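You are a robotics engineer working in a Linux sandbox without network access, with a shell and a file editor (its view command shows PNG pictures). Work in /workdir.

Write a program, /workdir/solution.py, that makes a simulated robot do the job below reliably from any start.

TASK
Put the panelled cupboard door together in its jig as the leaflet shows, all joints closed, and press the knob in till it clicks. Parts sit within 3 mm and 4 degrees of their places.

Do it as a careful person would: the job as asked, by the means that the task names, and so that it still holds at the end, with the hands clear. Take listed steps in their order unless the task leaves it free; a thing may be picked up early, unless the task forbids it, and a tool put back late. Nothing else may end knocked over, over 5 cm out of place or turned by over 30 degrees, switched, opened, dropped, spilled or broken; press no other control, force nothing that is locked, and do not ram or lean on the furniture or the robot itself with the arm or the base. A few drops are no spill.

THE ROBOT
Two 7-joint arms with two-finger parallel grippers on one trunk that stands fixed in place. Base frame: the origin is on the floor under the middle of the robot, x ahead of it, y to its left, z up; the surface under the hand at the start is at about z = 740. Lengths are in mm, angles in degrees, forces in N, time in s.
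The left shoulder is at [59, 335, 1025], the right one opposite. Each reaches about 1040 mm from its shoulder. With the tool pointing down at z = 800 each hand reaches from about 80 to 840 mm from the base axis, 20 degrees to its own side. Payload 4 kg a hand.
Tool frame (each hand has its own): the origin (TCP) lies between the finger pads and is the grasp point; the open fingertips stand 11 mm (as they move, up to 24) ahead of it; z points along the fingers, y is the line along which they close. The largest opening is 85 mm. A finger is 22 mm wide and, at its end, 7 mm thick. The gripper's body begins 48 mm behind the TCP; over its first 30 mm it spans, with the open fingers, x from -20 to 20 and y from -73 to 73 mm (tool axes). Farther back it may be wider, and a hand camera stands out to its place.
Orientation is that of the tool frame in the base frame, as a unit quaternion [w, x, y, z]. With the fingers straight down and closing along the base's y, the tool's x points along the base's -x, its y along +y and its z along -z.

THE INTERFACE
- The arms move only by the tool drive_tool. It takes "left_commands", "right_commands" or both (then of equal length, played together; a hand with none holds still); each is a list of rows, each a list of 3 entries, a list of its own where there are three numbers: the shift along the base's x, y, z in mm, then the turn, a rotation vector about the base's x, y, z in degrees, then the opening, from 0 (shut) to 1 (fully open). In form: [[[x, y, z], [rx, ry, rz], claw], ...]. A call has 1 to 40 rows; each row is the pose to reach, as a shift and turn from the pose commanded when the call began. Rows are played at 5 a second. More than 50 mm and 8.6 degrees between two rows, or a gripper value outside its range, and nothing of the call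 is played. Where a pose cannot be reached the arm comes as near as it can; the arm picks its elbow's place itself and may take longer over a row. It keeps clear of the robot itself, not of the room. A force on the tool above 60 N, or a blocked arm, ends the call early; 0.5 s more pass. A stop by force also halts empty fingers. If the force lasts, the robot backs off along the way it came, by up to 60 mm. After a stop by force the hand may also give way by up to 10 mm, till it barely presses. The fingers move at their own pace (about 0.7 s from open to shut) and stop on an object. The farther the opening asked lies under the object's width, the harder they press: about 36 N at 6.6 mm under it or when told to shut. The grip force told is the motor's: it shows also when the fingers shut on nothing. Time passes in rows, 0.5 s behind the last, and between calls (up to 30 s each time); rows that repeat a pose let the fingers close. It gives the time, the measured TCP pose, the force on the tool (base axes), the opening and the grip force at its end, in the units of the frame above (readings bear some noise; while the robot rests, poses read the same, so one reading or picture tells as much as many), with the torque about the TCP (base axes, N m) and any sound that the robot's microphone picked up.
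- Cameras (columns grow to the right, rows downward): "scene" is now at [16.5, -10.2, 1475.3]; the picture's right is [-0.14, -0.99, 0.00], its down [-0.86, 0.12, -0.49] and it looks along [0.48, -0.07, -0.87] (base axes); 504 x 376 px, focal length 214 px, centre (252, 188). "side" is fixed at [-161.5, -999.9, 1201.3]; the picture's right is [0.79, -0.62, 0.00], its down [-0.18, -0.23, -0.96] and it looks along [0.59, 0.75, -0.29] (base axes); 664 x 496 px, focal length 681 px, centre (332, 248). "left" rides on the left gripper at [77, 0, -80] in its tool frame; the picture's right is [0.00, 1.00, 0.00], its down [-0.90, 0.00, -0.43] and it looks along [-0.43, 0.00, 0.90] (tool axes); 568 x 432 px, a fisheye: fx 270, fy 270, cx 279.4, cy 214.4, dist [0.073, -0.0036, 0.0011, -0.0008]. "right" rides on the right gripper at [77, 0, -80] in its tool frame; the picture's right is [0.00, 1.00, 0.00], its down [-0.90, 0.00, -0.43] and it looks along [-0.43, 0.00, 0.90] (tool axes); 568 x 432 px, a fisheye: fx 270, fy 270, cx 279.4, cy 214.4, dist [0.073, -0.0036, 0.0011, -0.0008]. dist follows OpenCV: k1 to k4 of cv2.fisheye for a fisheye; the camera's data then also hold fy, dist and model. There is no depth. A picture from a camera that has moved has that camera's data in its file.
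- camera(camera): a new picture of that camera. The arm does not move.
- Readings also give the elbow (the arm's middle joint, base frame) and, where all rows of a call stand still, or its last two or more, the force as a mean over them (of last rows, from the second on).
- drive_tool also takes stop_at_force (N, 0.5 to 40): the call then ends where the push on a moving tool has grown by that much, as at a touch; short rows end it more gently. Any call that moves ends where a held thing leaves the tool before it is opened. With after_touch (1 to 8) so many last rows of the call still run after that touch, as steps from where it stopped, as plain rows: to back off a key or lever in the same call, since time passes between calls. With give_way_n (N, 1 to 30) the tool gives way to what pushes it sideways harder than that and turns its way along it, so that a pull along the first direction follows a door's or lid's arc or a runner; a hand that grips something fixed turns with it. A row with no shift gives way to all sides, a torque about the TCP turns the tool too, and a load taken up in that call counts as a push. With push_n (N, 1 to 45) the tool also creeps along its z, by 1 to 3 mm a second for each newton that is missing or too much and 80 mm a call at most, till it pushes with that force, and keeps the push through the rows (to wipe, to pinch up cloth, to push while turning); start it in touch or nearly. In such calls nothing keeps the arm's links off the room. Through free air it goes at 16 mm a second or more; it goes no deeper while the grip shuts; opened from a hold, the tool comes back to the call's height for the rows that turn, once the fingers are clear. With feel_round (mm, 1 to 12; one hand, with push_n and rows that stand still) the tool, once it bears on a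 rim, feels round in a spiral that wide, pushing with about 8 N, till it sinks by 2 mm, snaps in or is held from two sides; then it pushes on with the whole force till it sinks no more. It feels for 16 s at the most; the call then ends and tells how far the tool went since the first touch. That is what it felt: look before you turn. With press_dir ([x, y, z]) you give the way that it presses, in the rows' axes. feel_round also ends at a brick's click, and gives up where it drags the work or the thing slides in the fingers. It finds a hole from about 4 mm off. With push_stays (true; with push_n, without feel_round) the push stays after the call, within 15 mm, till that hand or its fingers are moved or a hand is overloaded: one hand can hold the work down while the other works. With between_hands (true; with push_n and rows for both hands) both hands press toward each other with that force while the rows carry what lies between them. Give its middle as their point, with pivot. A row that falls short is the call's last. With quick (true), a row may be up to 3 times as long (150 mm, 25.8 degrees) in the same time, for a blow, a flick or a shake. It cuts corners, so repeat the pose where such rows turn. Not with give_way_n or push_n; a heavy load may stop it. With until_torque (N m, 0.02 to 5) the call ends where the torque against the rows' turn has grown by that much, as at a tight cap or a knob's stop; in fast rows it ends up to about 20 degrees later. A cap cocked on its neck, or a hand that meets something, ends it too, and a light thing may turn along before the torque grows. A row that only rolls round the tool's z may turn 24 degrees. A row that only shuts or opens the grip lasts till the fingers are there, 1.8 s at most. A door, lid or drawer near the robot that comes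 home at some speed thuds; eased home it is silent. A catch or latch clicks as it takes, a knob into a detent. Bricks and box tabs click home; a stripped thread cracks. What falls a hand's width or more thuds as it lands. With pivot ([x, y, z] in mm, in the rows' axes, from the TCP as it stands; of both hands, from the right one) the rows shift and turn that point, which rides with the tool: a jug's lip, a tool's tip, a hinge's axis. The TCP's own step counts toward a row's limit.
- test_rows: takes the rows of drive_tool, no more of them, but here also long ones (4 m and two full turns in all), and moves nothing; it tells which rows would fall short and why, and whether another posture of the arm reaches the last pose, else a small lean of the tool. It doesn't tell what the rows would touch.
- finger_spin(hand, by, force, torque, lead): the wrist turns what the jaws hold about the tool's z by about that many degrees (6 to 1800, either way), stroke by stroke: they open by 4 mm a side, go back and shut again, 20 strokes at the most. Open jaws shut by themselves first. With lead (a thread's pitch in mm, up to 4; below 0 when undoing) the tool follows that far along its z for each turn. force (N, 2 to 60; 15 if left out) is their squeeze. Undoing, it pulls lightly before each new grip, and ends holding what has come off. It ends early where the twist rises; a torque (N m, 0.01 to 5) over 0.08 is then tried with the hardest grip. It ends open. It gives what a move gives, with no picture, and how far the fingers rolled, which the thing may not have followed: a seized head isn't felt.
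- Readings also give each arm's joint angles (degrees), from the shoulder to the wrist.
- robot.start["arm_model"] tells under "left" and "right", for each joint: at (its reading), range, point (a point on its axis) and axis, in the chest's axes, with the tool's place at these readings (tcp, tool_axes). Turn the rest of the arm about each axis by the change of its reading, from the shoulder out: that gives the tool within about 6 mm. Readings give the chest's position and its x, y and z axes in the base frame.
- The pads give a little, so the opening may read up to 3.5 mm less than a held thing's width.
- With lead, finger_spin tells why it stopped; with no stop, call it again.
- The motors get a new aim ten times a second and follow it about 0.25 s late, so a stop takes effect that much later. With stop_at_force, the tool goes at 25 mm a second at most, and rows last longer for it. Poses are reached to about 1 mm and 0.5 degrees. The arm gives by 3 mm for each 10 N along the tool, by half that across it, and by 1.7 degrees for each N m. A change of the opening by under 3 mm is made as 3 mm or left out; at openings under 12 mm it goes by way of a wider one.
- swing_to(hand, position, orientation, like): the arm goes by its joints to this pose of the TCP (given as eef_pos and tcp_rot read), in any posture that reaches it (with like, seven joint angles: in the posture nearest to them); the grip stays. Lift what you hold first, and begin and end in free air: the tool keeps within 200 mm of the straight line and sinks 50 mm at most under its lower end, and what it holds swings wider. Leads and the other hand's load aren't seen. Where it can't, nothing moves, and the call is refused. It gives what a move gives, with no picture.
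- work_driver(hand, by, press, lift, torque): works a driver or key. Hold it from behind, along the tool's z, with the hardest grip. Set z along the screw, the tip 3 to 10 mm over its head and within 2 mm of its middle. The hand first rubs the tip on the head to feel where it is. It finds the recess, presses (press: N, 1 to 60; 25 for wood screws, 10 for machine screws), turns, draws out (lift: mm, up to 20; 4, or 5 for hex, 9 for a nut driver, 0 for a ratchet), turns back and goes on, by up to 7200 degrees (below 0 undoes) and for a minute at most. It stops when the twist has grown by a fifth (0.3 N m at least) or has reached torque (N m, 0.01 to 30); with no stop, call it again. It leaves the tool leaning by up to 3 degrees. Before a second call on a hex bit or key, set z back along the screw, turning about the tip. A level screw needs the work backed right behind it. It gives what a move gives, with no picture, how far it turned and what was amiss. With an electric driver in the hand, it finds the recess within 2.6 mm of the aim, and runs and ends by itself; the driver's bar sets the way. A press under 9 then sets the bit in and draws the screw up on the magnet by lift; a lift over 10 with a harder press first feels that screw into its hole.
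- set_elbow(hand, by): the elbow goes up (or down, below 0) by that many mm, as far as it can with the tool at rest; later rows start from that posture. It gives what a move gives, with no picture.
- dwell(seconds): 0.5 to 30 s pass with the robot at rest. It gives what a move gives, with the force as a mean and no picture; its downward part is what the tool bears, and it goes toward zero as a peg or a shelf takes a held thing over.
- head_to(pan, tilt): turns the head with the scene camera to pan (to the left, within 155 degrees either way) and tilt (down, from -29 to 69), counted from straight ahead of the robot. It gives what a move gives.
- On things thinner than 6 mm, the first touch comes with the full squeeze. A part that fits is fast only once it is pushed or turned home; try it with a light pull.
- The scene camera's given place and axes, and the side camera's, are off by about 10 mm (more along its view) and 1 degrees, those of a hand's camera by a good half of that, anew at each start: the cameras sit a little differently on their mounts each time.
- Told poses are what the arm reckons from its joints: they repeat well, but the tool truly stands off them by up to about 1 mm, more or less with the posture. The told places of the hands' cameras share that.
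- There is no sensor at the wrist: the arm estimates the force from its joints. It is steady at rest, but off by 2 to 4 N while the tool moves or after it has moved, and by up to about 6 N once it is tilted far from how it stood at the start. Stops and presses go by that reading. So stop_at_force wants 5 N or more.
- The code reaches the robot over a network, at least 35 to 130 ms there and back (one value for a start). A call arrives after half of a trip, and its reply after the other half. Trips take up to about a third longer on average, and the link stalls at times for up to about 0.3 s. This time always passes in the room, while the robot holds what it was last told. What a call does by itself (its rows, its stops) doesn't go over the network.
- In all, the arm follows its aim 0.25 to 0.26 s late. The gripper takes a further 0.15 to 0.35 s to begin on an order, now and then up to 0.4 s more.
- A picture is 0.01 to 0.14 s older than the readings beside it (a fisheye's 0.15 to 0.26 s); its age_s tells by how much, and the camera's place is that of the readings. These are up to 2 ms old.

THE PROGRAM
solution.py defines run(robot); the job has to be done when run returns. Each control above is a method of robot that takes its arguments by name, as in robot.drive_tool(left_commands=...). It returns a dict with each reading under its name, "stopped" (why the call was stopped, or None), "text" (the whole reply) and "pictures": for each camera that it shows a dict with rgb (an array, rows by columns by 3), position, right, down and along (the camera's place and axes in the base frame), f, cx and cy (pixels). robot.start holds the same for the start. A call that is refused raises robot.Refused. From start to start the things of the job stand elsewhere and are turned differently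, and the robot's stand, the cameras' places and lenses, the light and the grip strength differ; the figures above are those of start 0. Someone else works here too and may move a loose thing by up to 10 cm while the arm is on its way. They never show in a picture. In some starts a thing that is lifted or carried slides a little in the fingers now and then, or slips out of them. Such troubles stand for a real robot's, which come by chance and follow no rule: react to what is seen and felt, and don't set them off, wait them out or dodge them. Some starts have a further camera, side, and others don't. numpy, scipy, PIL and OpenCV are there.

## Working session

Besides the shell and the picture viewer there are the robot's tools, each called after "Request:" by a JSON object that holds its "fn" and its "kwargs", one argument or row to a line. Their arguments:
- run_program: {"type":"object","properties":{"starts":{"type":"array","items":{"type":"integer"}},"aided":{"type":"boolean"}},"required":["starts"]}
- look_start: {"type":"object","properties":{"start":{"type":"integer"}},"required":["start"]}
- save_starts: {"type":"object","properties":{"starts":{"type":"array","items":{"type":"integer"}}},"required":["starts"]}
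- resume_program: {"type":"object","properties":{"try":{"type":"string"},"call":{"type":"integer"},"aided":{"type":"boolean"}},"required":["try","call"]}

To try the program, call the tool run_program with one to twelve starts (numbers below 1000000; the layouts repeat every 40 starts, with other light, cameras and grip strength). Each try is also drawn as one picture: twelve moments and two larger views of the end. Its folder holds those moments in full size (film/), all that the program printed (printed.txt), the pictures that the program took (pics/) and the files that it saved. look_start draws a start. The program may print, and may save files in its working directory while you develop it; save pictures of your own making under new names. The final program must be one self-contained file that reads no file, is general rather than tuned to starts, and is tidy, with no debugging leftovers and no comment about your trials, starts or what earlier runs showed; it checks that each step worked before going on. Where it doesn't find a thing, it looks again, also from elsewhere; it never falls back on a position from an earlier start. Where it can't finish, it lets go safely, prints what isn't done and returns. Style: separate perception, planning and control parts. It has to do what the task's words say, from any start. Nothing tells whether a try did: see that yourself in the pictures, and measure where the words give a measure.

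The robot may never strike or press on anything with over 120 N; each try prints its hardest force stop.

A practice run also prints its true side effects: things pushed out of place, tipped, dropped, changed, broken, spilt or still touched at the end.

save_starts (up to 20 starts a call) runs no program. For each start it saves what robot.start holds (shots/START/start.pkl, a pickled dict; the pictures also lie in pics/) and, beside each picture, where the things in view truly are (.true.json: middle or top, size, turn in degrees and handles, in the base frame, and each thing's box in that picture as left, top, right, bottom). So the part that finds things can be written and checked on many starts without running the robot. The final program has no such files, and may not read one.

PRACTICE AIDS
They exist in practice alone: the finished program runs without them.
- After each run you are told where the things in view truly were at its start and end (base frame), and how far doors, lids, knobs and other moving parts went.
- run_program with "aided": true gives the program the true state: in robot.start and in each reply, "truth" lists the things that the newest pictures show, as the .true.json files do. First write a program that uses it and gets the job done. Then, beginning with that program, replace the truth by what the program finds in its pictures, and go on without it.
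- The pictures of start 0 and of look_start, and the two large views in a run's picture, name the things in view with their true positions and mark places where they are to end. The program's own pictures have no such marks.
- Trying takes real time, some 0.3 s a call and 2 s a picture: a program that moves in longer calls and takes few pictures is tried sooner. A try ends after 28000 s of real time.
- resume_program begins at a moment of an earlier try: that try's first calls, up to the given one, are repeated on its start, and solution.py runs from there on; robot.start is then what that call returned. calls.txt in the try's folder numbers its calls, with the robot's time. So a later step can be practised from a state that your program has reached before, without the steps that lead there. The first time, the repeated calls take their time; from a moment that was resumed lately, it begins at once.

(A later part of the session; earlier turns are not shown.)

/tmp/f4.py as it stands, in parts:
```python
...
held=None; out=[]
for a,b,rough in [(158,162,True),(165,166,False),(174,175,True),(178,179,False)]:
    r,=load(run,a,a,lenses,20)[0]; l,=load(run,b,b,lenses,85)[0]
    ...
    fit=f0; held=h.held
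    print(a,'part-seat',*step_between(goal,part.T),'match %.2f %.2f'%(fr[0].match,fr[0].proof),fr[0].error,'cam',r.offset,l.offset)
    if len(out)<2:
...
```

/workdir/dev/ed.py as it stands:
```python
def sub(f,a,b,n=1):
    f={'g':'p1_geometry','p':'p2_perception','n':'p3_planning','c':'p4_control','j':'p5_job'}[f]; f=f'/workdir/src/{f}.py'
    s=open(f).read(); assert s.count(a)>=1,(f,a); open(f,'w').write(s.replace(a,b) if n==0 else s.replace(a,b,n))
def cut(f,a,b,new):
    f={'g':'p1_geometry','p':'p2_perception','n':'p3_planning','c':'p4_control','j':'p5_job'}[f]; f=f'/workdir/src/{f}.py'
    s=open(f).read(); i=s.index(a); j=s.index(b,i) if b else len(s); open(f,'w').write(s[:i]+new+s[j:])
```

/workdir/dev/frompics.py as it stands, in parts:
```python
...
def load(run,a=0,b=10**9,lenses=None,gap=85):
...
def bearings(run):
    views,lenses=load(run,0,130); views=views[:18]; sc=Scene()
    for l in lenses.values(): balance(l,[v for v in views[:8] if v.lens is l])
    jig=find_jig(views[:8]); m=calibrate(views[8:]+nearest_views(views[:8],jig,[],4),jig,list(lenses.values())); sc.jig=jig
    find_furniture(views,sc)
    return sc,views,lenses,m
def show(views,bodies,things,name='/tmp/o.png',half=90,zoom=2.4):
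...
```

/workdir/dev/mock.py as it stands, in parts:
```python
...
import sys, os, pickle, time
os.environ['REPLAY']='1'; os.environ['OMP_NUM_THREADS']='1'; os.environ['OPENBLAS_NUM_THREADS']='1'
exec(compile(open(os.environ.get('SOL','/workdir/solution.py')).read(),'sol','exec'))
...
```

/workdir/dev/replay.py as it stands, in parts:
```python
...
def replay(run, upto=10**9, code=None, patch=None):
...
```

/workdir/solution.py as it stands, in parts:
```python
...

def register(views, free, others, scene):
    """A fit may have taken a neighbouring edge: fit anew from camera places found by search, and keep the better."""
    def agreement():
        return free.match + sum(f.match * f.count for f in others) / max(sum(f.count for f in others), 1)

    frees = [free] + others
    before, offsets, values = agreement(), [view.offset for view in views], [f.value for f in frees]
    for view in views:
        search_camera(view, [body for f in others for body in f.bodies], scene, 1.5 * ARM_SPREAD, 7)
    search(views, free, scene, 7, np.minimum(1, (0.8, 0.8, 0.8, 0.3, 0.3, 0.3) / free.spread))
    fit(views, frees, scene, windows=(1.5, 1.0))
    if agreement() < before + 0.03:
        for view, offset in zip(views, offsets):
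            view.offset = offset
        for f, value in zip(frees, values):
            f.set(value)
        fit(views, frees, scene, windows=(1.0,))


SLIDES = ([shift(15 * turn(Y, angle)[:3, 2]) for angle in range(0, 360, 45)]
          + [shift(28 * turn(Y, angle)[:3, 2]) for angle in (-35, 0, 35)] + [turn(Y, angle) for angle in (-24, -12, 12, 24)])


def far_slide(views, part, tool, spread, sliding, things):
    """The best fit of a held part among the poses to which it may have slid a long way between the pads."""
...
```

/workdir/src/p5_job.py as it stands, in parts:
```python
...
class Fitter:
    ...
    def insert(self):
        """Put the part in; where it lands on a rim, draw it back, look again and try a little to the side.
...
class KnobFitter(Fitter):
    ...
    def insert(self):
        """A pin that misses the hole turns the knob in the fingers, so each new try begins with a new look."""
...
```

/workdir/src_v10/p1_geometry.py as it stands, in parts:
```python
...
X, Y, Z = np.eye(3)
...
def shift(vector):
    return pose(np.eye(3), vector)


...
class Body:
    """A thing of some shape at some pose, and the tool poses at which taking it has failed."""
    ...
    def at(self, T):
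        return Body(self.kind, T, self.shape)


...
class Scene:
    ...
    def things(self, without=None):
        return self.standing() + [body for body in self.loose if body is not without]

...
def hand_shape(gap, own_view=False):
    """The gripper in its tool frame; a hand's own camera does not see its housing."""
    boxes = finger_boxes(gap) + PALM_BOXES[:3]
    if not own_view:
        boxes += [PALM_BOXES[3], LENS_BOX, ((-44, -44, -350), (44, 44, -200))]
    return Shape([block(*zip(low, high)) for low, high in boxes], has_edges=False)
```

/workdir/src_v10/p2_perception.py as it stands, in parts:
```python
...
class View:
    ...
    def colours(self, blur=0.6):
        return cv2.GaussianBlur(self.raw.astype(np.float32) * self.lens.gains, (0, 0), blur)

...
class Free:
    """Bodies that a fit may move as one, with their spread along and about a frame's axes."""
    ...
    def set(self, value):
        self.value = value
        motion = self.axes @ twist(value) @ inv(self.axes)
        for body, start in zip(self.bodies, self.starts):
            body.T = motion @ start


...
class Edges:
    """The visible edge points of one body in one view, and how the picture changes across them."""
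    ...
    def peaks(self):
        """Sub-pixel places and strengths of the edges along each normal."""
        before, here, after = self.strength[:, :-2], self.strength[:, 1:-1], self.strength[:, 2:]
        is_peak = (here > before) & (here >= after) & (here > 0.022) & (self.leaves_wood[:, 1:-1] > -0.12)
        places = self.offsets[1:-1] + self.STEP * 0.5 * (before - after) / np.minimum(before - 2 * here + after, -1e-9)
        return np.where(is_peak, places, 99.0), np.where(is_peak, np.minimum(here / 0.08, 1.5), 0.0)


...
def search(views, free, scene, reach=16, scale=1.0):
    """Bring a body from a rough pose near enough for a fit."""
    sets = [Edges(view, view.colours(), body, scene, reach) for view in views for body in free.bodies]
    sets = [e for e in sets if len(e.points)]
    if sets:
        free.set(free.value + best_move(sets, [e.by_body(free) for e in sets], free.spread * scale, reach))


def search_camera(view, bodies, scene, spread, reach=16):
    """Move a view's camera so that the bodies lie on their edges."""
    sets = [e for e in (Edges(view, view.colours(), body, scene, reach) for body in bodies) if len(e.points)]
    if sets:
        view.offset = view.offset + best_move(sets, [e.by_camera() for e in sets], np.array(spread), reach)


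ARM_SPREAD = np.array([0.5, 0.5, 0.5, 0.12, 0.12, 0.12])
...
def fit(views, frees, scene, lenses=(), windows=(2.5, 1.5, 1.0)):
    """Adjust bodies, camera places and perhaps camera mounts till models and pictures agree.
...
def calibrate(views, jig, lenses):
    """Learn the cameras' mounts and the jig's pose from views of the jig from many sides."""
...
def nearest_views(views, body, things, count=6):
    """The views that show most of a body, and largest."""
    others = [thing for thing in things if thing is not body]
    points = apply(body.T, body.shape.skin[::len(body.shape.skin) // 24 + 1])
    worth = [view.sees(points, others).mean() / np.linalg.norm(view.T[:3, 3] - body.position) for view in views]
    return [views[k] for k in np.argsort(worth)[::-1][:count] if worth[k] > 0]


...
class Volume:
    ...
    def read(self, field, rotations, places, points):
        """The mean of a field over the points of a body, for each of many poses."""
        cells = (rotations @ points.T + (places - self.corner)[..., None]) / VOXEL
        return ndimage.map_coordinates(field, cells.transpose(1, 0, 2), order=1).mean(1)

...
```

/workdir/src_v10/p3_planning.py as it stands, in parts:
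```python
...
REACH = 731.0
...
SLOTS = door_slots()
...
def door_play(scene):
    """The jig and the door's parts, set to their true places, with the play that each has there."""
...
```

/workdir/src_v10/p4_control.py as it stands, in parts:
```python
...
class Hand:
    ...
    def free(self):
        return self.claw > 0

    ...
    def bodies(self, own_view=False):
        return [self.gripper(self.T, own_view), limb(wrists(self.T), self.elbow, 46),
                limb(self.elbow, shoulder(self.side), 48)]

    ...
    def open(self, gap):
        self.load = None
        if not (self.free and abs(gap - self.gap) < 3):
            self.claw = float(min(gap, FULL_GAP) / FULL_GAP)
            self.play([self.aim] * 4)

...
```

View /tmp/o.png

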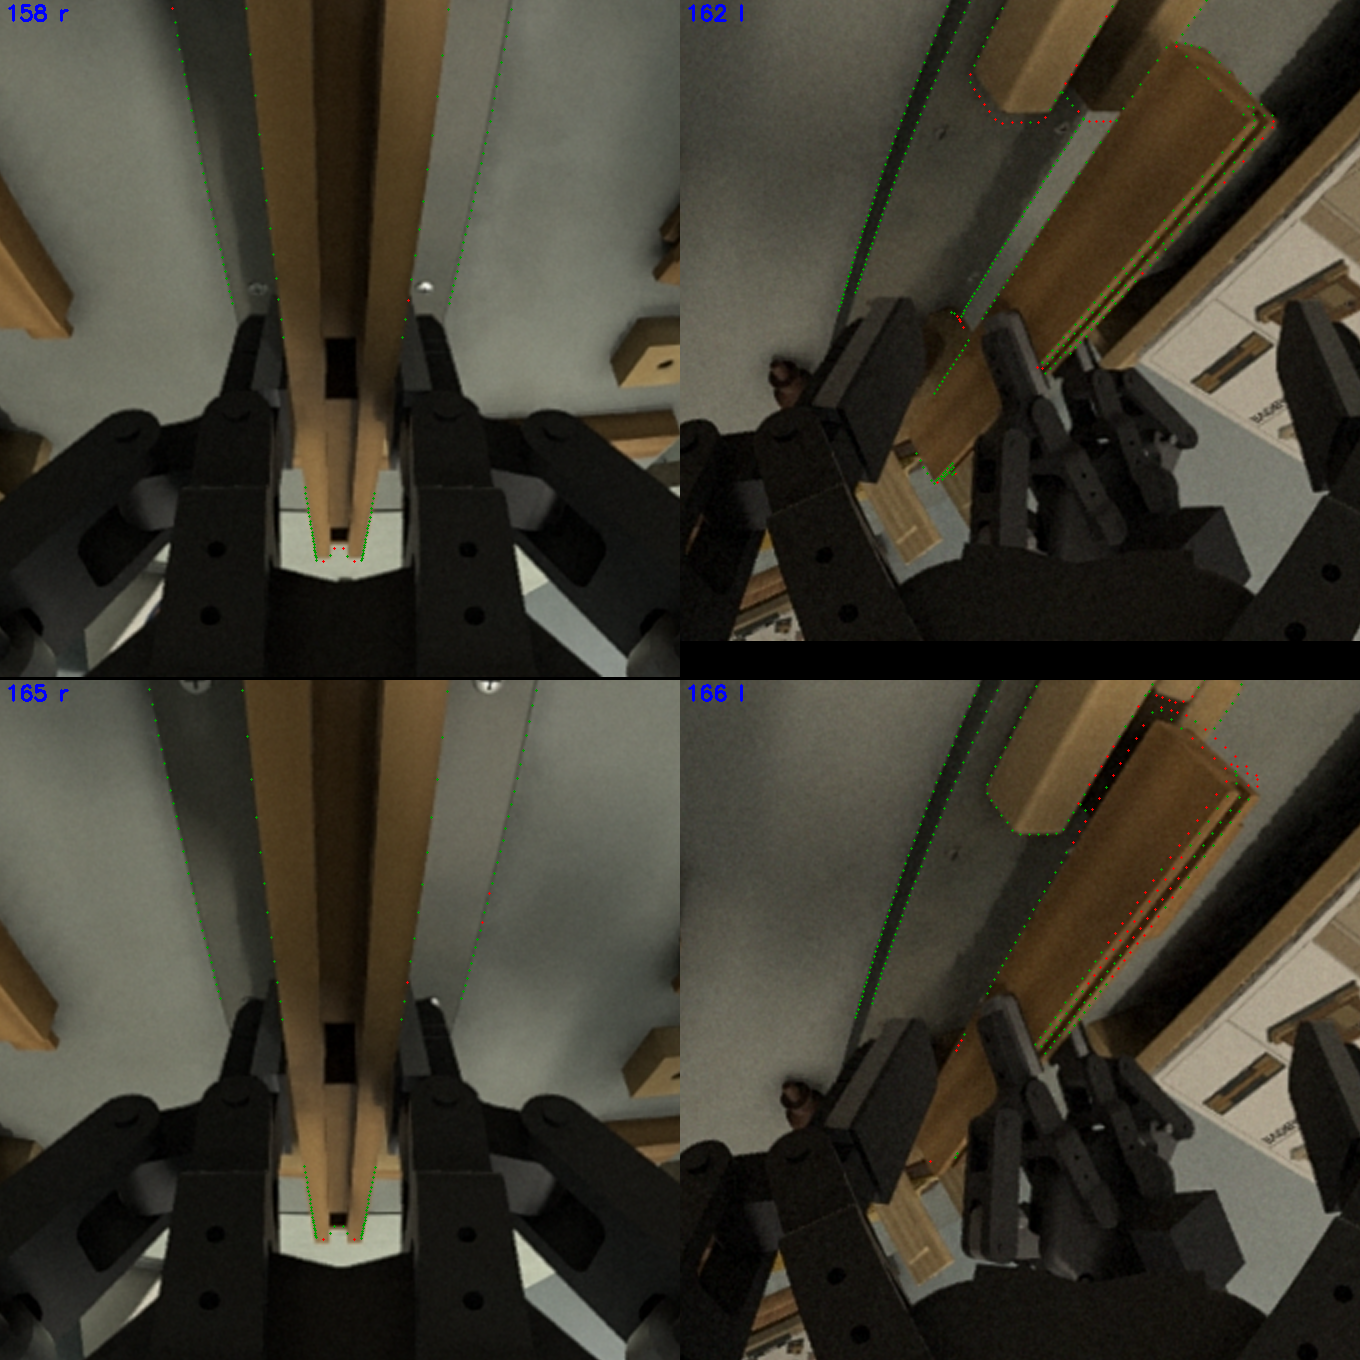

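```bash
cd /workdir; cat > /tmp/f5.py <<'E'
import sys
exec(open('/workdir/dev/frompics.py').read())
run='039_start288'
views,lenses=load(run,0,130); print([(v.n,v.side[0]) for v in views[:20]])
sc,views,lenses,m=bearings(run); print(m,sc.jig.position,[l.mount for l in lenses.values()]); print([v.offset.round(1).tolist() for v in views[8:]])
slot=SLOTS['bottom stile']; goal=sc.jig.T@slot.T
for a,b,T in [(158,162,shift((0,-2.8,48.6))@goal),(165,166,shift((0,0,31))@goal),(178,179,shift((-0.4,0,30))@goal)]:
    r,=load(run,a,a,lenses,20)[0]; l,=load(run,b,b,lenses,85)[0]
    r.hands,l.hands=r.hands+[Body('hand',l.hands[0].T,hand_shape(85))],l.hands+[Body('hand',r.hands[0].T,hand_shape(20))]
    part=Body(slot.kind,T); sc.loose=[part]
    o=door_play(sc); fit([r,l],o,sc.things()); print(a,'jig only',o[0].match,r.offset,l.offset)
    for v in (r,l): search_camera(v,[sc.jig],sc.things(),1.5*ARM_SPREAD,7)
    o=door_play(sc); fit([r,l],o,sc.things(),windows=(1.5,1.0)); print(a,'jig search',o[0].match,r.offset,l.offset)
    off=[v.offset.copy() for v in (r,l)]; res=[]
    for d in range(-8,9,2):
        tw=part.at(shift(Y*d)@T); f=Free(tw,(1.5,0.6,1,0.4,0.5,0.4),r.hands[0].T); search([r,l],f,sc.things(part),7,0.5); o=door_play(sc)
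        fit([r,l],[f]+o,sc.things(part),windows=(1.5,1.0)); res.append('%+.1f:%.2f/%.2f/%.2f'%((tw.position-goal[:3,3])[1],f.match,f.proof,o[0].match)); r.offset,l.offset=off
    print('   ',*res)
E
python /tmp/f5.py; sed -n '/^def calibrate/,/^def /p' src/p2_perception.py | head -24
```

```text
[(4, 'r'), (7, 'r'), (10, 'r'), (13, 'r'), (17, 'l'), (20, 'l'), (23, 'l'), (26, 'l'), (29, 'l'), (32, 'l'), (38, 'l'), (43, 'l'), (46, 'l'), (52, 'r'), (58, 'r'), (63, 'r'), (66, 'r'), (71, 'r'), (78, 'l'), (82, 'r')]
0.897381065779031 [668.39  61.73 740.  ] [array([ 8.37, -0.56, -4.92, -0.42, -0.08,  0.04]), array([-0.76,  3.18, -6.23, -0.24, -0.34, -0.1 ])]
[[-0.5, 0.1, -0.4, 0.0, -0.2, -0.1], [-0.1, -0.2, -0.1, 0.1, -0.0, 0.0], [-0.0, -0.2, -0.1, 0.1, -0.0, -0.1], [0.1, 0.0, 0.1, 0.0, 0.1, 0.0], [0.4, 0.2, -0.3, -0.0, 0.1, 0.1], [0.2, -0.0, 0.1, 0.0, 0.1, -0.0], [-0.1, -0.2, -0.1, 0.1, -0.0, 0.0], [-0.5, -0.1, -0.3, 0.1, -0.1, -0.0], [-0.2, 0.0, 0.2, -0.0, -0.1, -0.0], [-0.2, 0.3, 0.3, -0.1, -0.1, -0.1]]
158 jig only 0.7929793893271768 [ 0.16  0.54  0.9  -0.03  0.03 -0.02] [-1.59 -0.52 -1.34  0.12 -0.19 -0.14]
158 jig search 0.9085820623854012 [ 0.17  0.54  0.89 -0.03  0.03 -0.02] [-3.07  1.35  0.13 -0.38 -0.37 -0.37]
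    -11.1:0.85/0.84/0.81 -7.2:0.91/0.92/0.81 -7.2:0.90/0.92/0.81 -7.1:0.91/0.93/0.81 -1.7:0.80/0.79/0.81 -1.5:0.82/0.80/0.81 +1.1:0.83/0.82/0.81 +2.8:0.78/0.76/0.81 +5.2:0.78/0.75/0.81
165 jig only 0.7849580757165635 [ 0.11  0.82  1.1  -0.05  0.06 -0.03] [-1.53 -0.87 -0.73  0.21 -0.22 -0.15]
165 jig search 0.7999615029624153 [ 0.1   0.82  1.07 -0.04  0.07 -0.04] [-1.44 -1.03 -0.79  0.25 -0.21 -0.14]
    -8.2:0.77/0.75/0.65 -4.8:0.83/0.84/0.65 -4.6:0.83/0.84/0.65 -2.2:0.81/0.80/0.65 +1.1:0.86/0.89/0.64 +1.3:0.86/0.89/0.65 +1.5:0.84/0.87/0.65 +6.3:0.77/0.76/0.65 +6.5:0.77/0.75/0.65
178 jig only 0.805616886837254 [ 0.13  0.93  0.73 -0.03  0.09 -0.04] [-1.46 -0.95 -0.8   0.24 -0.21 -0.14]
178 jig search 0.8201117158437539 [ 0.13  0.93  0.74 -0.03  0.09 -0.04] [-1.42 -1.03 -0.81  0.25 -0.21 -0.14]
    -8.3:0.83/0.81/0.69 -6.3:0.85/0.84/0.68 -4.5:0.82/0.80/0.68 -0.4:0.89/0.90/0.68 -0.2:0.90/0.91/0.68 -0.1:0.90/0.91/0.69 +3.4:0.81/0.78/0.69 +5.2:0.80/0.79/0.69 +8.8:0.78/0.76/0.68
def calibrate(views, jig, lenses):
    """Learn the cameras' mounts and the jig's pose from views of the jig from many sides."""
    free = Free(jig, on_bench(8, 2))
    for spread in ([6, 6, 8, 0.7, 0.7, 1.5], [2, 2, 3, 0.3, 0.3, 0.5]):
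        for view in views:
            search_camera(view, [jig], [jig], spread)
        fit(views, [free], [jig], lenses, (2.5,))
        for view in views:
            view.offset = np.zeros(6)
    fit(views, [free], [jig], lenses)
    return free.match


FLAT = on_bench(3, 2.5)
RACKED = (1, 3, 0.1, 0.1, 1.2, 0.6)
SURE = 0.6
PRESENT = {"stile": 0.7, "rail": 0.7, "panel": 0.6, "knob": 0.6}
FAINT = 0.35  # in harsh light a pale panel may show no better


def nearest_views(views, body, things, count=6):
```

```bash
cd /workdir; grep -h "calibrate" runs/0[23][0-9]_*/log.txt | python -c "
import sys,re,numpy as np
A=[]
for l in sys.stdin:
    n=[float(x) for x in re.findall(r'-?\d+\.?\d*(?:e-?\d+)?',l.split('calibrate')[1])]
    A.append([n[0],(n[2]-618.4+25)%50-25,(n[3]-9.8+25)%50-25])
A=np.array(A); print(len(A)); print(np.percentile(A,[0,5,25,50,75,95,100],axis=0).round(2).T)"
cat > /tmp/f6.py <<'E'
import sys
exec(open('/workdir/dev/frompics.py').read())
run='039_start288'
sc,views,lenses,m=bearings(run); jig=sc.jig; L=list(lenses.values())
vs=views[8:]+nearest_views(views[:8],jig,[],4)
def per(vs):
    out=[]
    for v in vs:
        e=Edges(v,v.colours(),jig,[jig],4); out.append('%d%s:%.2f'%(v.n,v.side[0],(np.abs(e.peaks()[0]).min(1)<1)@e.weight/e.weight.sum()))
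    print(*out)
print(m,jig.position,[l.mount for l in L]); per(vs); print([v.offset.round(1).tolist() for v in vs[-4:]])
for k in range(2):
    m=calibrate(vs,jig,L); print(m,jig.position,[l.mount for l in L]); per(vs)
show(vs[:6],[jig],[jig],half=190,zoom=1.4)
E
python /tmp/f6.py
```

```text
70
[[ 0.88  0.89  0.92  0.94  0.94  0.96  0.96]
 [-1.53 -1.14 -0.49 -0.04  0.31  0.73  1.18]
 [-0.69 -0.42 -0.07  0.31  0.79  1.5   1.94]]
0.897381065779031 [668.39  61.73 740.  ] [array([ 8.37, -0.56, -4.92, -0.42, -0.08,  0.04]), array([-0.76,  3.18, -6.23, -0.24, -0.34, -0.1 ])]
29l:0.91 32l:0.93 38l:0.65 43l:0.51 46l:0.90 52r:0.89 58r:0.89 63r:0.96 66r:0.87 71r:0.85 23l:0.81 10r:0.90 26l:0.85 13r:0.88
[[-0.2, 0.1, -0.1, -0.0, -0.1, 0.0], [0.6, 0.1, -0.1, -0.0, 0.2, 0.0], [-0.3, 0.4, -0.1, -0.2, -0.1, -0.0], [0.2, 0.2, 0.0, -0.1, 0.1, -0.0]]
0.8983707255728027 [668.39  61.74 740.  ] [array([ 8.36, -0.52, -4.91, -0.41, -0.08,  0.04]), array([-0.76,  3.16, -6.23, -0.24, -0.34, -0.09])]
29l:0.92 32l:0.93 38l:0.89 43l:0.98 46l:0.90 52r:0.95 58r:0.90 63r:0.96 66r:0.87 71r:0.85 23l:0.95 10r:0.89 26l:0.85 13r:0.88
0.8981758115233628 [668.39  61.74 740.  ] [array([ 8.37, -0.53, -4.91, -0.41, -0.08,  0.04]), array([-0.76,  3.17, -6.22, -0.24, -0.34, -0.09])]
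29l:0.92 32l:0.93 38l:0.89 43l:0.98 46l:0.90 52r:0.95 58r:0.90 63r:0.96 66r:0.87 71r:0.85 23l:0.96 10r:0.89 26l:0.85 13r:0.88
```

View /tmp/o.png

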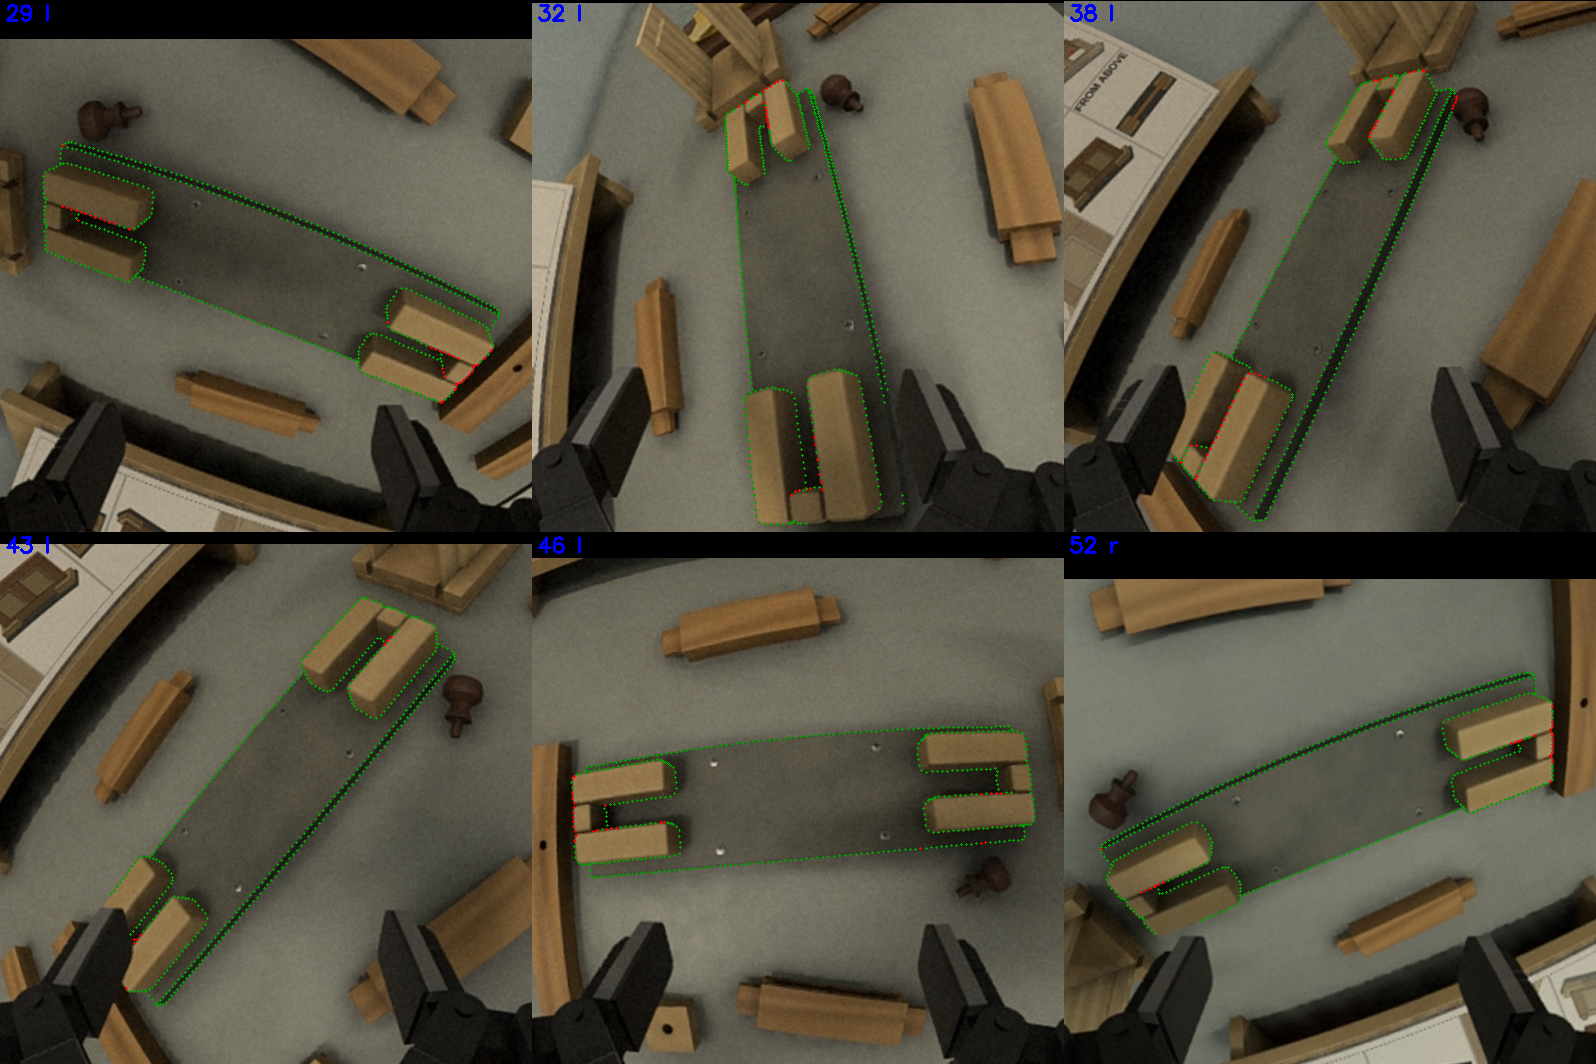

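```bash
cd /workdir; grep -n "snaps" dev/*.py | cut -c1-260; ls -la runs/037_start229/*.pkl runs/035_start160/*.pkl
```

```text
dev/build.py:9:            run,call=a[7:].split(':'); start,snaps=pickle.load(open(f'/workdir/runs/{run}/snaps.pkl','rb')); snap=(start,snaps[int(call)],int(call))
dev/build.py:11:            first=min(snaps) if 'resumed' in run or min(snaps)>200 else 0
dev/replay.py:33:    """Namespace with J restored from a snapshot (no robot behind it)."""
dev/replay.py:39:    start, tape = _tape(run); st, snaps = pickle.load(open(f'/workdir/runs/{run}/snaps.pkl', 'rb'))
dev/replay.py:41:    J = G['Joiner'](Player(st, tape, 0)); G['_restore'](J.rig, J.scene, snaps[call]); k = real[call-1]
dev/snap.py:1:def _snapshot(J):
dev/tail.py:46:    if not any(h.load for h in _JOINER[-1].rig.hands.values()) and _ncalls() not in _SNAPS: _SNAPS[_ncalls()] = _snapshot(_JOINER[-1]); dlog('  snap', _ncalls())
dev/tail.py:76:            _pk.dump((rec.first, rec.tape), open('tape.pkl', 'wb')); _pk.dump((_plain(rec.start), _SNAPS), open('snaps.pkl', 'wb'))
-rw-r--r-- 1 agent agent     74035 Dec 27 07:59 runs/035_start160/snaps.pkl
-rw-r--r-- 1 agent agent 111952647 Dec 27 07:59 runs/035_start160/tape.pkl
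-rw-r--r-- 1 agent agent     38409 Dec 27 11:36 runs/037_start229/snaps.pkl
-rw-r--r-- 1 agent agent  71675848 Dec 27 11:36 runs/037_start229/tape.pkl
```

```bash
cd /workdir; cat dev/replay.py | cut -c1-220
```

```text
"""replay(run_dir, upto) -> namespace, joiner : replays a tape through the run's own solution.py"""
import pickle, os, sys
class Stop(BaseException): pass
class Player:
    class Refused(Exception): pass
    def __init__(s, start, tape, upto): s.start, s.tape, s.upto, s.n = start, tape, upto, 0
    def __getattr__(s, name):
        def f(**kw):
            if s.n >= s.upto or s.n >= len(s.tape): raise Stop()
            nm, k, rep = s.tape[s.n]; s.n += 1
            if nm != name: raise RuntimeError(f'tape diverged at {s.n}: {nm} vs {name}')
            if isinstance(rep, tuple): raise s.Refused(rep[1])
            return rep
        return f
def replay(run, upto=10**9, code=None, patch=None):
    os.environ['REPLAY'] = '1'
    G = {'__name__': 'sol'}
    exec(compile(open(code or f'/workdir/runs/{run}/solution.py').read(), 'sol', 'exec'), G)
    for line in open('/workdir/dev/dbg.py').read().split('\n')[:0]: pass
    exec('\n'.join(l for l in open('/workdir/dev/dbg.py').read().split('\n') if not l.startswith('for _f in')), G)
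    if patch: exec(patch, G)
    start, tape = pickle.load(open(f'/workdir/runs/{run}/tape.pkl', 'rb'))
    rec = G['_Rec'](Player(start, tape, upto)); J = G['Joiner'](rec)
    G['J'] = J; G['TAPE'] = tape
    try: J.work()
    except Stop: pass
    except G['Trouble'] as e: print('trouble', e)
    return G
import functools
@functools.lru_cache(maxsize=1)
def _tape(run): return pickle.load(open(f'/workdir/runs/{run}/tape.pkl', 'rb'))
def at_snap(run, call, code='/workdir/solution.py', patch=None):
    """Namespace with J restored from a snapshot (no robot behind it)."""
    os.environ['REPLAY'] = '1'
    G = {'__name__': 'sol'}
    exec(compile(open(code).read(), 'sol', 'exec'), G)
    exec('\n'.join(l for l in open('/workdir/dev/dbg.py').read().split('\n') if not l.startswith('for _f in')), G)
    if patch: exec(patch, G)
    start, tape = _tape(run); st, snaps = pickle.load(open(f'/workdir/runs/{run}/snaps.pkl', 'rb'))
    real = [i for i, t in enumerate(tape) if not isinstance(t[2], tuple)]
    J = G['Joiner'](Player(st, tape, 0)); G['_restore'](J.rig, J.scene, snaps[call]); k = real[call-1]
    J.rig.read(next(t[2] for t in tape[k::-1] if isinstance(t[2], dict) and 'left_eef_pos' in t[2]))
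    G['J'], G['TAPE'], G['K'] = J, tape, k+1
    return G
def views_between(G, a, b):
    """Views of the tape's entries a..b (log numbering), with J's lenses."""
    J, out = G['J'], []
    keep = {s: (h.load, h.held) for s, h in J.rig.hands.items()}
    for n, (nm, k, rep) in enumerate(G['TAPE'][:b], 1):
        if isinstance(rep, tuple): continue
        if 'left_eef_pos' in rep and n >= a - 3: J.rig.read(rep)
        if nm == 'camera' and n >= a:
            h = J.rig.hands[1 if k['camera'] == 'left' else -1]
            v = G['View'](rep['pictures'][k['camera']], h.lens, h.bodies(own_view=True) + h.other.bodies()); v.n = n; out.append(v)
    return out
```

```bash
cd /workdir; cat > /tmp/newreg.py <<'E'
def register2(views, free, others, scene, CAM=3.0, REACH=10, FAR=3.0):
    def agreement():
        return free.match + sum(f.match * f.count for f in others) / max(sum(f.count for f in others), 1)

    frees = [free] + others
    before, offsets, values = agreement(), [view.offset for view in views], [f.value for f in frees]
    for view in views:
        search_camera(view, [body for f in others for body in f.bodies], scene, CAM * ARM_SPREAD, REACH)
    search(views, free, scene, REACH, np.minimum(1, (FAR, FAR, FAR, 0.3, 0.3, 0.3) / free.spread))
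    fit(views, frees, scene, windows=(1.5, 1.0))
    if agreement() < before + 0.03:
        for view, offset in zip(views, offsets):
            view.offset = offset
        for f, value in zip(frees, values):
            f.set(value)
        fit(views, frees, scene, windows=(1.0,))
E
sed -e 's/^run=/exec(open("\/tmp\/newreg.py").read()); _r=register\ndef register(*a):\n    _r(*a); register2(*a,*eval(sys.argv[1]))\nrun=/' -e '/T0=part.T.copy()/,/print(.   .,\*res)/d' -e "s/fr\[0\].error,/[round(f.match,2) for f in fr[1:]],/" -e 's/(178,179,False)\]/(178,179,False),(187,188,True),(191,192,False),(199,200,True)]/' /tmp/f4.py > /tmp/f7.py; (python /tmp/f7.py "(3,10,3)" > /tmp/a.txt & python /tmp/f7.py "(4.5,14,4)" > /tmp/b.txt; wait); tail -n +2 /tmp/a.txt; tail -n +2 /tmp/b.txt
```

```text
158 part-seat [ 0.02 -7.17 48.83] [-0.18  0.14 -0.16] match 0.90 0.92 [0.91] cam [ 0.27  0.5   0.94 -0.05  0.01 -0.05] [-3.06  1.35  0.17 -0.37 -0.37 -0.39]
165 part-seat [ 0.32 -3.65 31.36] [-0.34  0.3  -0.06] match 0.92 0.94 [0.91] cam [ 0.2   0.78  1.11 -0.03  0.05 -0.09] [-3.02  1.3   0.51 -0.32 -0.41 -0.38]
174 part-seat [-0.5  -2.78 30.86] [-5.35  0.18 -0.08] match 0.97 0.95 [0.93] cam [ 0.24  0.36  0.7  -0.01  0.02 -0.02] [-3.08  1.17  0.71 -0.31 -0.41 -0.39]
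178 part-seat [-0.44 -4.86 30.23] [-0.46  0.32  0.02] match 0.92 0.93 [0.9] cam [ 0.22  0.88  0.76 -0.03  0.08 -0.09] [-3.04  1.27  0.58 -0.31 -0.4  -0.38]
187 part-seat [-0.89 -4.31 32.61] [-5.32  0.11 -0.18] match 0.98 0.97 [0.91] cam [ 0.19  0.27  0.19 -0.03  0.06 -0.02] [-3.12  1.18  0.78 -0.3  -0.41 -0.39]
191 part-seat [-1.1  -4.96 31.35] [-0.05  0.24 -0.05] match 0.94 0.92 [0.88] cam [ 0.17  0.32  0.3   0.03  0.11 -0.09] [-3.07  1.31  0.61 -0.3  -0.41 -0.36]
199 part-seat [ 0.08 -4.45 30.96] [-0.68  0.11  0.05] match 0.95 0.95 [0.89] cam [ 0.14  0.27  0.19  0.01  0.12 -0.1 ] [-3.07  1.32  0.58 -0.31 -0.41 -0.37]
158 part-seat [ 0.02 -7.17 48.83] [-0.18  0.14 -0.16] match 0.91 0.93 [0.91] cam [ 0.28  0.49  0.94 -0.05  0.01 -0.05] [-3.06  1.36  0.18 -0.37 -0.37 -0.39]
165 part-seat [ 0.32 -3.66 31.37] [-0.35  0.29 -0.06] match 0.91 0.93 [0.9] cam [ 0.2   0.78  1.09 -0.03  0.05 -0.09] [-3.02  1.31  0.52 -0.32 -0.41 -0.38]
174 part-seat [-0.5  -2.79 30.86] [-5.35  0.16 -0.08] match 0.97 0.95 [0.94] cam [ 0.24  0.38  0.72 -0.01  0.02 -0.01] [-3.09  1.18  0.71 -0.31 -0.41 -0.39]
178 part-seat [-0.43 -4.86 30.23] [-0.46  0.3   0.02] match 0.92 0.93 [0.89] cam [ 0.21  0.87  0.76 -0.04  0.08 -0.08] [-3.04  1.28  0.58 -0.31 -0.4  -0.37]
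187 part-seat [-0.89 -4.29 32.6 ] [-5.33  0.09 -0.18] match 0.98 0.97 [0.91] cam [ 0.19  0.28  0.2  -0.02  0.06 -0.02] [-3.12  1.16  0.79 -0.3  -0.41 -0.39]
191 part-seat [-1.1  -4.95 31.35] [-0.04  0.23 -0.05] match 0.94 0.92 [0.88] cam [ 0.17  0.31  0.3   0.03  0.11 -0.09] [-3.06  1.3   0.6  -0.3  -0.41 -0.37]
199 part-seat [ 0.08 -4.46 30.96] [-0.68  0.11  0.05] match 0.95 0.94 [0.9] cam [ 0.14  0.27  0.19  0.01  0.12 -0.1 ] [-3.07  1.31  0.59 -0.31 -0.41 -0.37]
```

```bash
cd /workdir; cat > /tmp/rg.py <<'E'
import sys,os
os.environ['OMP_NUM_THREADS']='1'; os.environ['OPENBLAS_NUM_THREADS']='1'
sys.path.insert(0,'/workdir/dev'); from replay import *
patch=open('/tmp/newreg.py').read()+'''
_old=register; _LOG=[]
def register(views,free,others,scene):
    frees=[free]+others
    def state(): return [v.offset.copy() for v in views],[(f.value.copy(),f.match,f.proof,f.count,f.error) for f in frees]
    def put(s):
        for v,o in zip(views,s[0]): v.offset=o.copy()
        for f,(val,m,p,c,e) in zip(frees,s[1]): f.set(val.copy()); f.match,f.proof,f.count,f.error=m,p,c,e
    def res(): return free.bodies[0].T.copy(), free.match, sum(f.match*f.count for f in others)/max(sum(f.count for f in others),1), max(np.abs(v.offset[:3]).max() for v in views)
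    s0=state(); register2(views,free,others,scene); B=res(); put(s0)
    _old(views,free,others,scene); A=res(); sA=state(); register2(views,free,others,scene); C=res(); put(sA)
    _LOG.append((free.bodies[0].kind,len(views),len(others),A,B,C))
register2=globals()['register2']
'''
import io,contextlib
for run in sys.argv[1:]:
    try:
        with contextlib.redirect_stdout(io.StringIO()):
            keep={}
            patch2=patch+'\nimport builtins; builtins._L=_LOG'
            replay(run,patch=patch2)
    except Exception as e: print(run,'ended',repr(e)[:80])
    import builtins; L=builtins._L; pickle.dump(L,open(f'/tmp/rg_{run}.pkl','wb')); print(run,len(L),flush=True)
E
(timeout 570 python /tmp/rg.py 037_start229 037_start214 035_start160 035_start163 035_start168 035_start172 > /tmp/a.txt 2>&1 & timeout 570 python /tmp/rg.py 037_start232 035_start162 035_start165 035_start171 035_start174 035_start176 > /tmp/b.txt 2>&1; wait); cat /tmp/a.txt /tmp/b.txt | tail -20
cat > /tmp/rs.py <<'E'
import glob,pickle,numpy as np
n=0
for f in sorted(glob.glob('/tmp/rg_*.pkl')):
    for i,(k,nv,no,A,B,C) in enumerate(pickle.load(open(f,'rb'))):
        n+=1; d=lambda X:(X[0][:3,3]-A[0][:3,3]).round(1)
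        if max(np.abs(d(B)).max(),np.abs(d(C)).max())>0.6: print(f[8:-4],i,k,nv,no,'A %.2f %.2f %.1f'%A[1:],'| B %.2f %.2f %.1f'%B[1:],d(B),'| C %.2f %.2f %.1f'%C[1:],d(C))
print(n)
E
python /tmp/rs.py
```

```text
037_start229 258
037_start214 322
035_start160 371
037_start232 265
035_start162 283
035_start165 391
Traceback (most recent call last):
  File "/tmp/rs.py", line 4, in <module>
    for i,(k,nv,no,A,B,C) in enumerate(pickle.load(open(f,'rb'))):
          ^^^^^^^^^^^^^^^
ValueError: too many values to unpack (expected 6)
```

```bash
cd /workdir; sed -i "s/enumerate(pickle.load(open(f,'rb')))/enumerate([x for x in pickle.load(open(f,'rb')) if isinstance(x,tuple)])/" /tmp/rs.py; python /tmp/rs.py
```

```text
171
```

```bash
cd /workdir; python - <<'E'
exec(open('/workdir/dev/ed.py').read())
sub('p','scene, 1.5 * ARM_SPREAD, 7)','scene, 3 * ARM_SPREAD, 10)')
sub('p','search(views, free, scene, 7, np.minimum(1, (0.8, 0.8, 0.8, 0.3, 0.3, 0.3) / free.spread))','search(views, free, scene, 10, np.minimum(1, (3, 3, 3, 0.3, 0.3, 0.3) / free.spread))')
E
python dev/build.py final; diff solution.py final_v10.py; sed -i 's/_r(\*a); register2(\*a,\*eval(sys.argv\[1\]))/_r(*a)/' /tmp/f7.py; python /tmp/f7.py | tail -n +2 | cut -c1-100; python /tmp/f2.py 036_start232 "[(405,408)]" "left panel" "right panel" 2>&1 | tail -2 | head -1 | cut -c1-200
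```

```text
3027 lines
665,666c665,666
<         search_camera(view, [body for f in others for body in f.bodies], scene, 3 * ARM_SPREAD, 10)
<     search(views, free, scene, 10, np.minimum(1, (3, 3, 3, 0.3, 0.3, 0.3) / free.spread))
---
>         search_camera(view, [body for f in others for body in f.bodies], scene, 1.5 * ARM_SPREAD, 7)
>     search(views, free, scene, 7, np.minimum(1, (0.8, 0.8, 0.8, 0.3, 0.3, 0.3) / free.spread))
158 part-seat [ 0.02 -7.17 48.83] [-0.18  0.15 -0.16] match 0.91 0.93 [0.91] cam [ 0.28  0.49  0.92 
165 part-seat [ 0.31 -3.65 31.35] [-0.34  0.31 -0.07] match 0.91 0.93 [0.9] cam [ 0.21  0.78  1.13 -
174 part-seat [-0.51 -2.78 30.86] [-5.35  0.19 -0.07] match 0.96 0.95 [0.92] cam [ 0.24  0.36  0.71 
178 part-seat [-0.44 -4.93 29.41] [-1.15  0.1   0.12] match 0.52 0.65 [0.9] cam [ 0.13  0.94  0.75  
187 part-seat [-0.85 -4.31 32.6 ] [-5.33 -0.1  -0.17] match 0.98 0.97 [0.91] cam [ 0.19  0.27  0.2  
191 part-seat [-1.06 -4.97 31.35] [-0.03  0.05 -0.05] match 0.94 0.93 [0.88] cam [ 0.18  0.31  0.33 
199 part-seat [ 0.11 -4.46 30.96] [-0.67 -0.03  0.05] match 0.95 0.95 [0.89] cam [ 0.15  0.27  0.2  
405 panel-seat [ -0.33   0.08 140.47] [-0.12 -0.1   0.03] foot [ -0.23  -0.04 140.47] match 0.85 [0.96, 0.88, 0.96, 0.89, 0.8, 0.75] cam [ 0.5  -0.19 -0.86 -0.04  0.01  0.05] [-1.05  0.13 -0.1  -0.04 
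```

```bash
cd /workdir; python - <<'E'
exec(open('/workdir/dev/ed.py').read())
cut('p','def register(views, free, others, scene):','SLIDES = ','''def register(views, free, others, scene):
    """A fit may have taken a neighbouring edge: fit anew from camera places found by search, and keep the better.

    The search is made twice, first widely and then closely.
    """
    def agreement():
        return free.match + sum(f.match * f.count for f in others) / max(sum(f.count for f in others), 1)

    frees = [free] + others
    for width, reach, leeway in ((3.0, 10, 3.0), (1.5, 7, 0.8)):
        before, offsets, values = agreement(), [view.offset for view in views], [f.value for f in frees]
        for view in views:
            search_camera(view, [body for f in others for body in f.bodies], scene, width * ARM_SPREAD, reach)
        search(views, free, scene, reach, np.minimum(1, np.repeat((leeway, 0.3), 3) / free.spread))
        fit(views, frees, scene, windows=(1.5, 1.0))
        if agreement() < before + 0.03:
            for view, offset in zip(views, offsets):
                view.offset = offset
            for f, value in zip(frees, values):
                f.set(value)
            fit(views, frees, scene, windows=(1.0,))


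''')
E
python dev/build.py final; python /tmp/f7.py | tail -n +2 | cut -c1-100; rm -rf src_v11; cp -r src src_v11; cp solution.py final_v11.py
```

```text
3031 lines
158 part-seat [ 0.02 -7.17 48.82] [-0.18  0.15 -0.16] match 0.91 0.93 [0.91] cam [ 0.28  0.47  0.9  
165 part-seat [ 0.32 -3.65 31.37] [-0.34  0.3  -0.06] match 0.92 0.94 [0.91] cam [ 0.2   0.8   1.12 
174 part-seat [-0.48 -2.78 30.87] [-5.35  0.16 -0.08] match 0.96 0.95 [0.93] cam [ 0.21  0.3   0.6  
178 part-seat [-0.43 -4.87 30.23] [-0.46  0.31  0.02] match 0.92 0.93 [0.9] cam [ 0.21  0.87  0.76 -
187 part-seat [-0.88 -4.31 32.57] [-5.33  0.1  -0.19] match 0.97 0.95 [0.92] cam [ 0.19  0.13  0.02 
191 part-seat [-1.09 -4.97 31.34] [-0.05  0.23 -0.05] match 0.94 0.95 [0.87] cam [ 0.16  0.29  0.26 
199 part-seat [ 0.09 -4.46 30.96] [-0.68  0.12  0.04] match 0.95 0.94 [0.9] cam [ 0.14  0.27  0.19  
```

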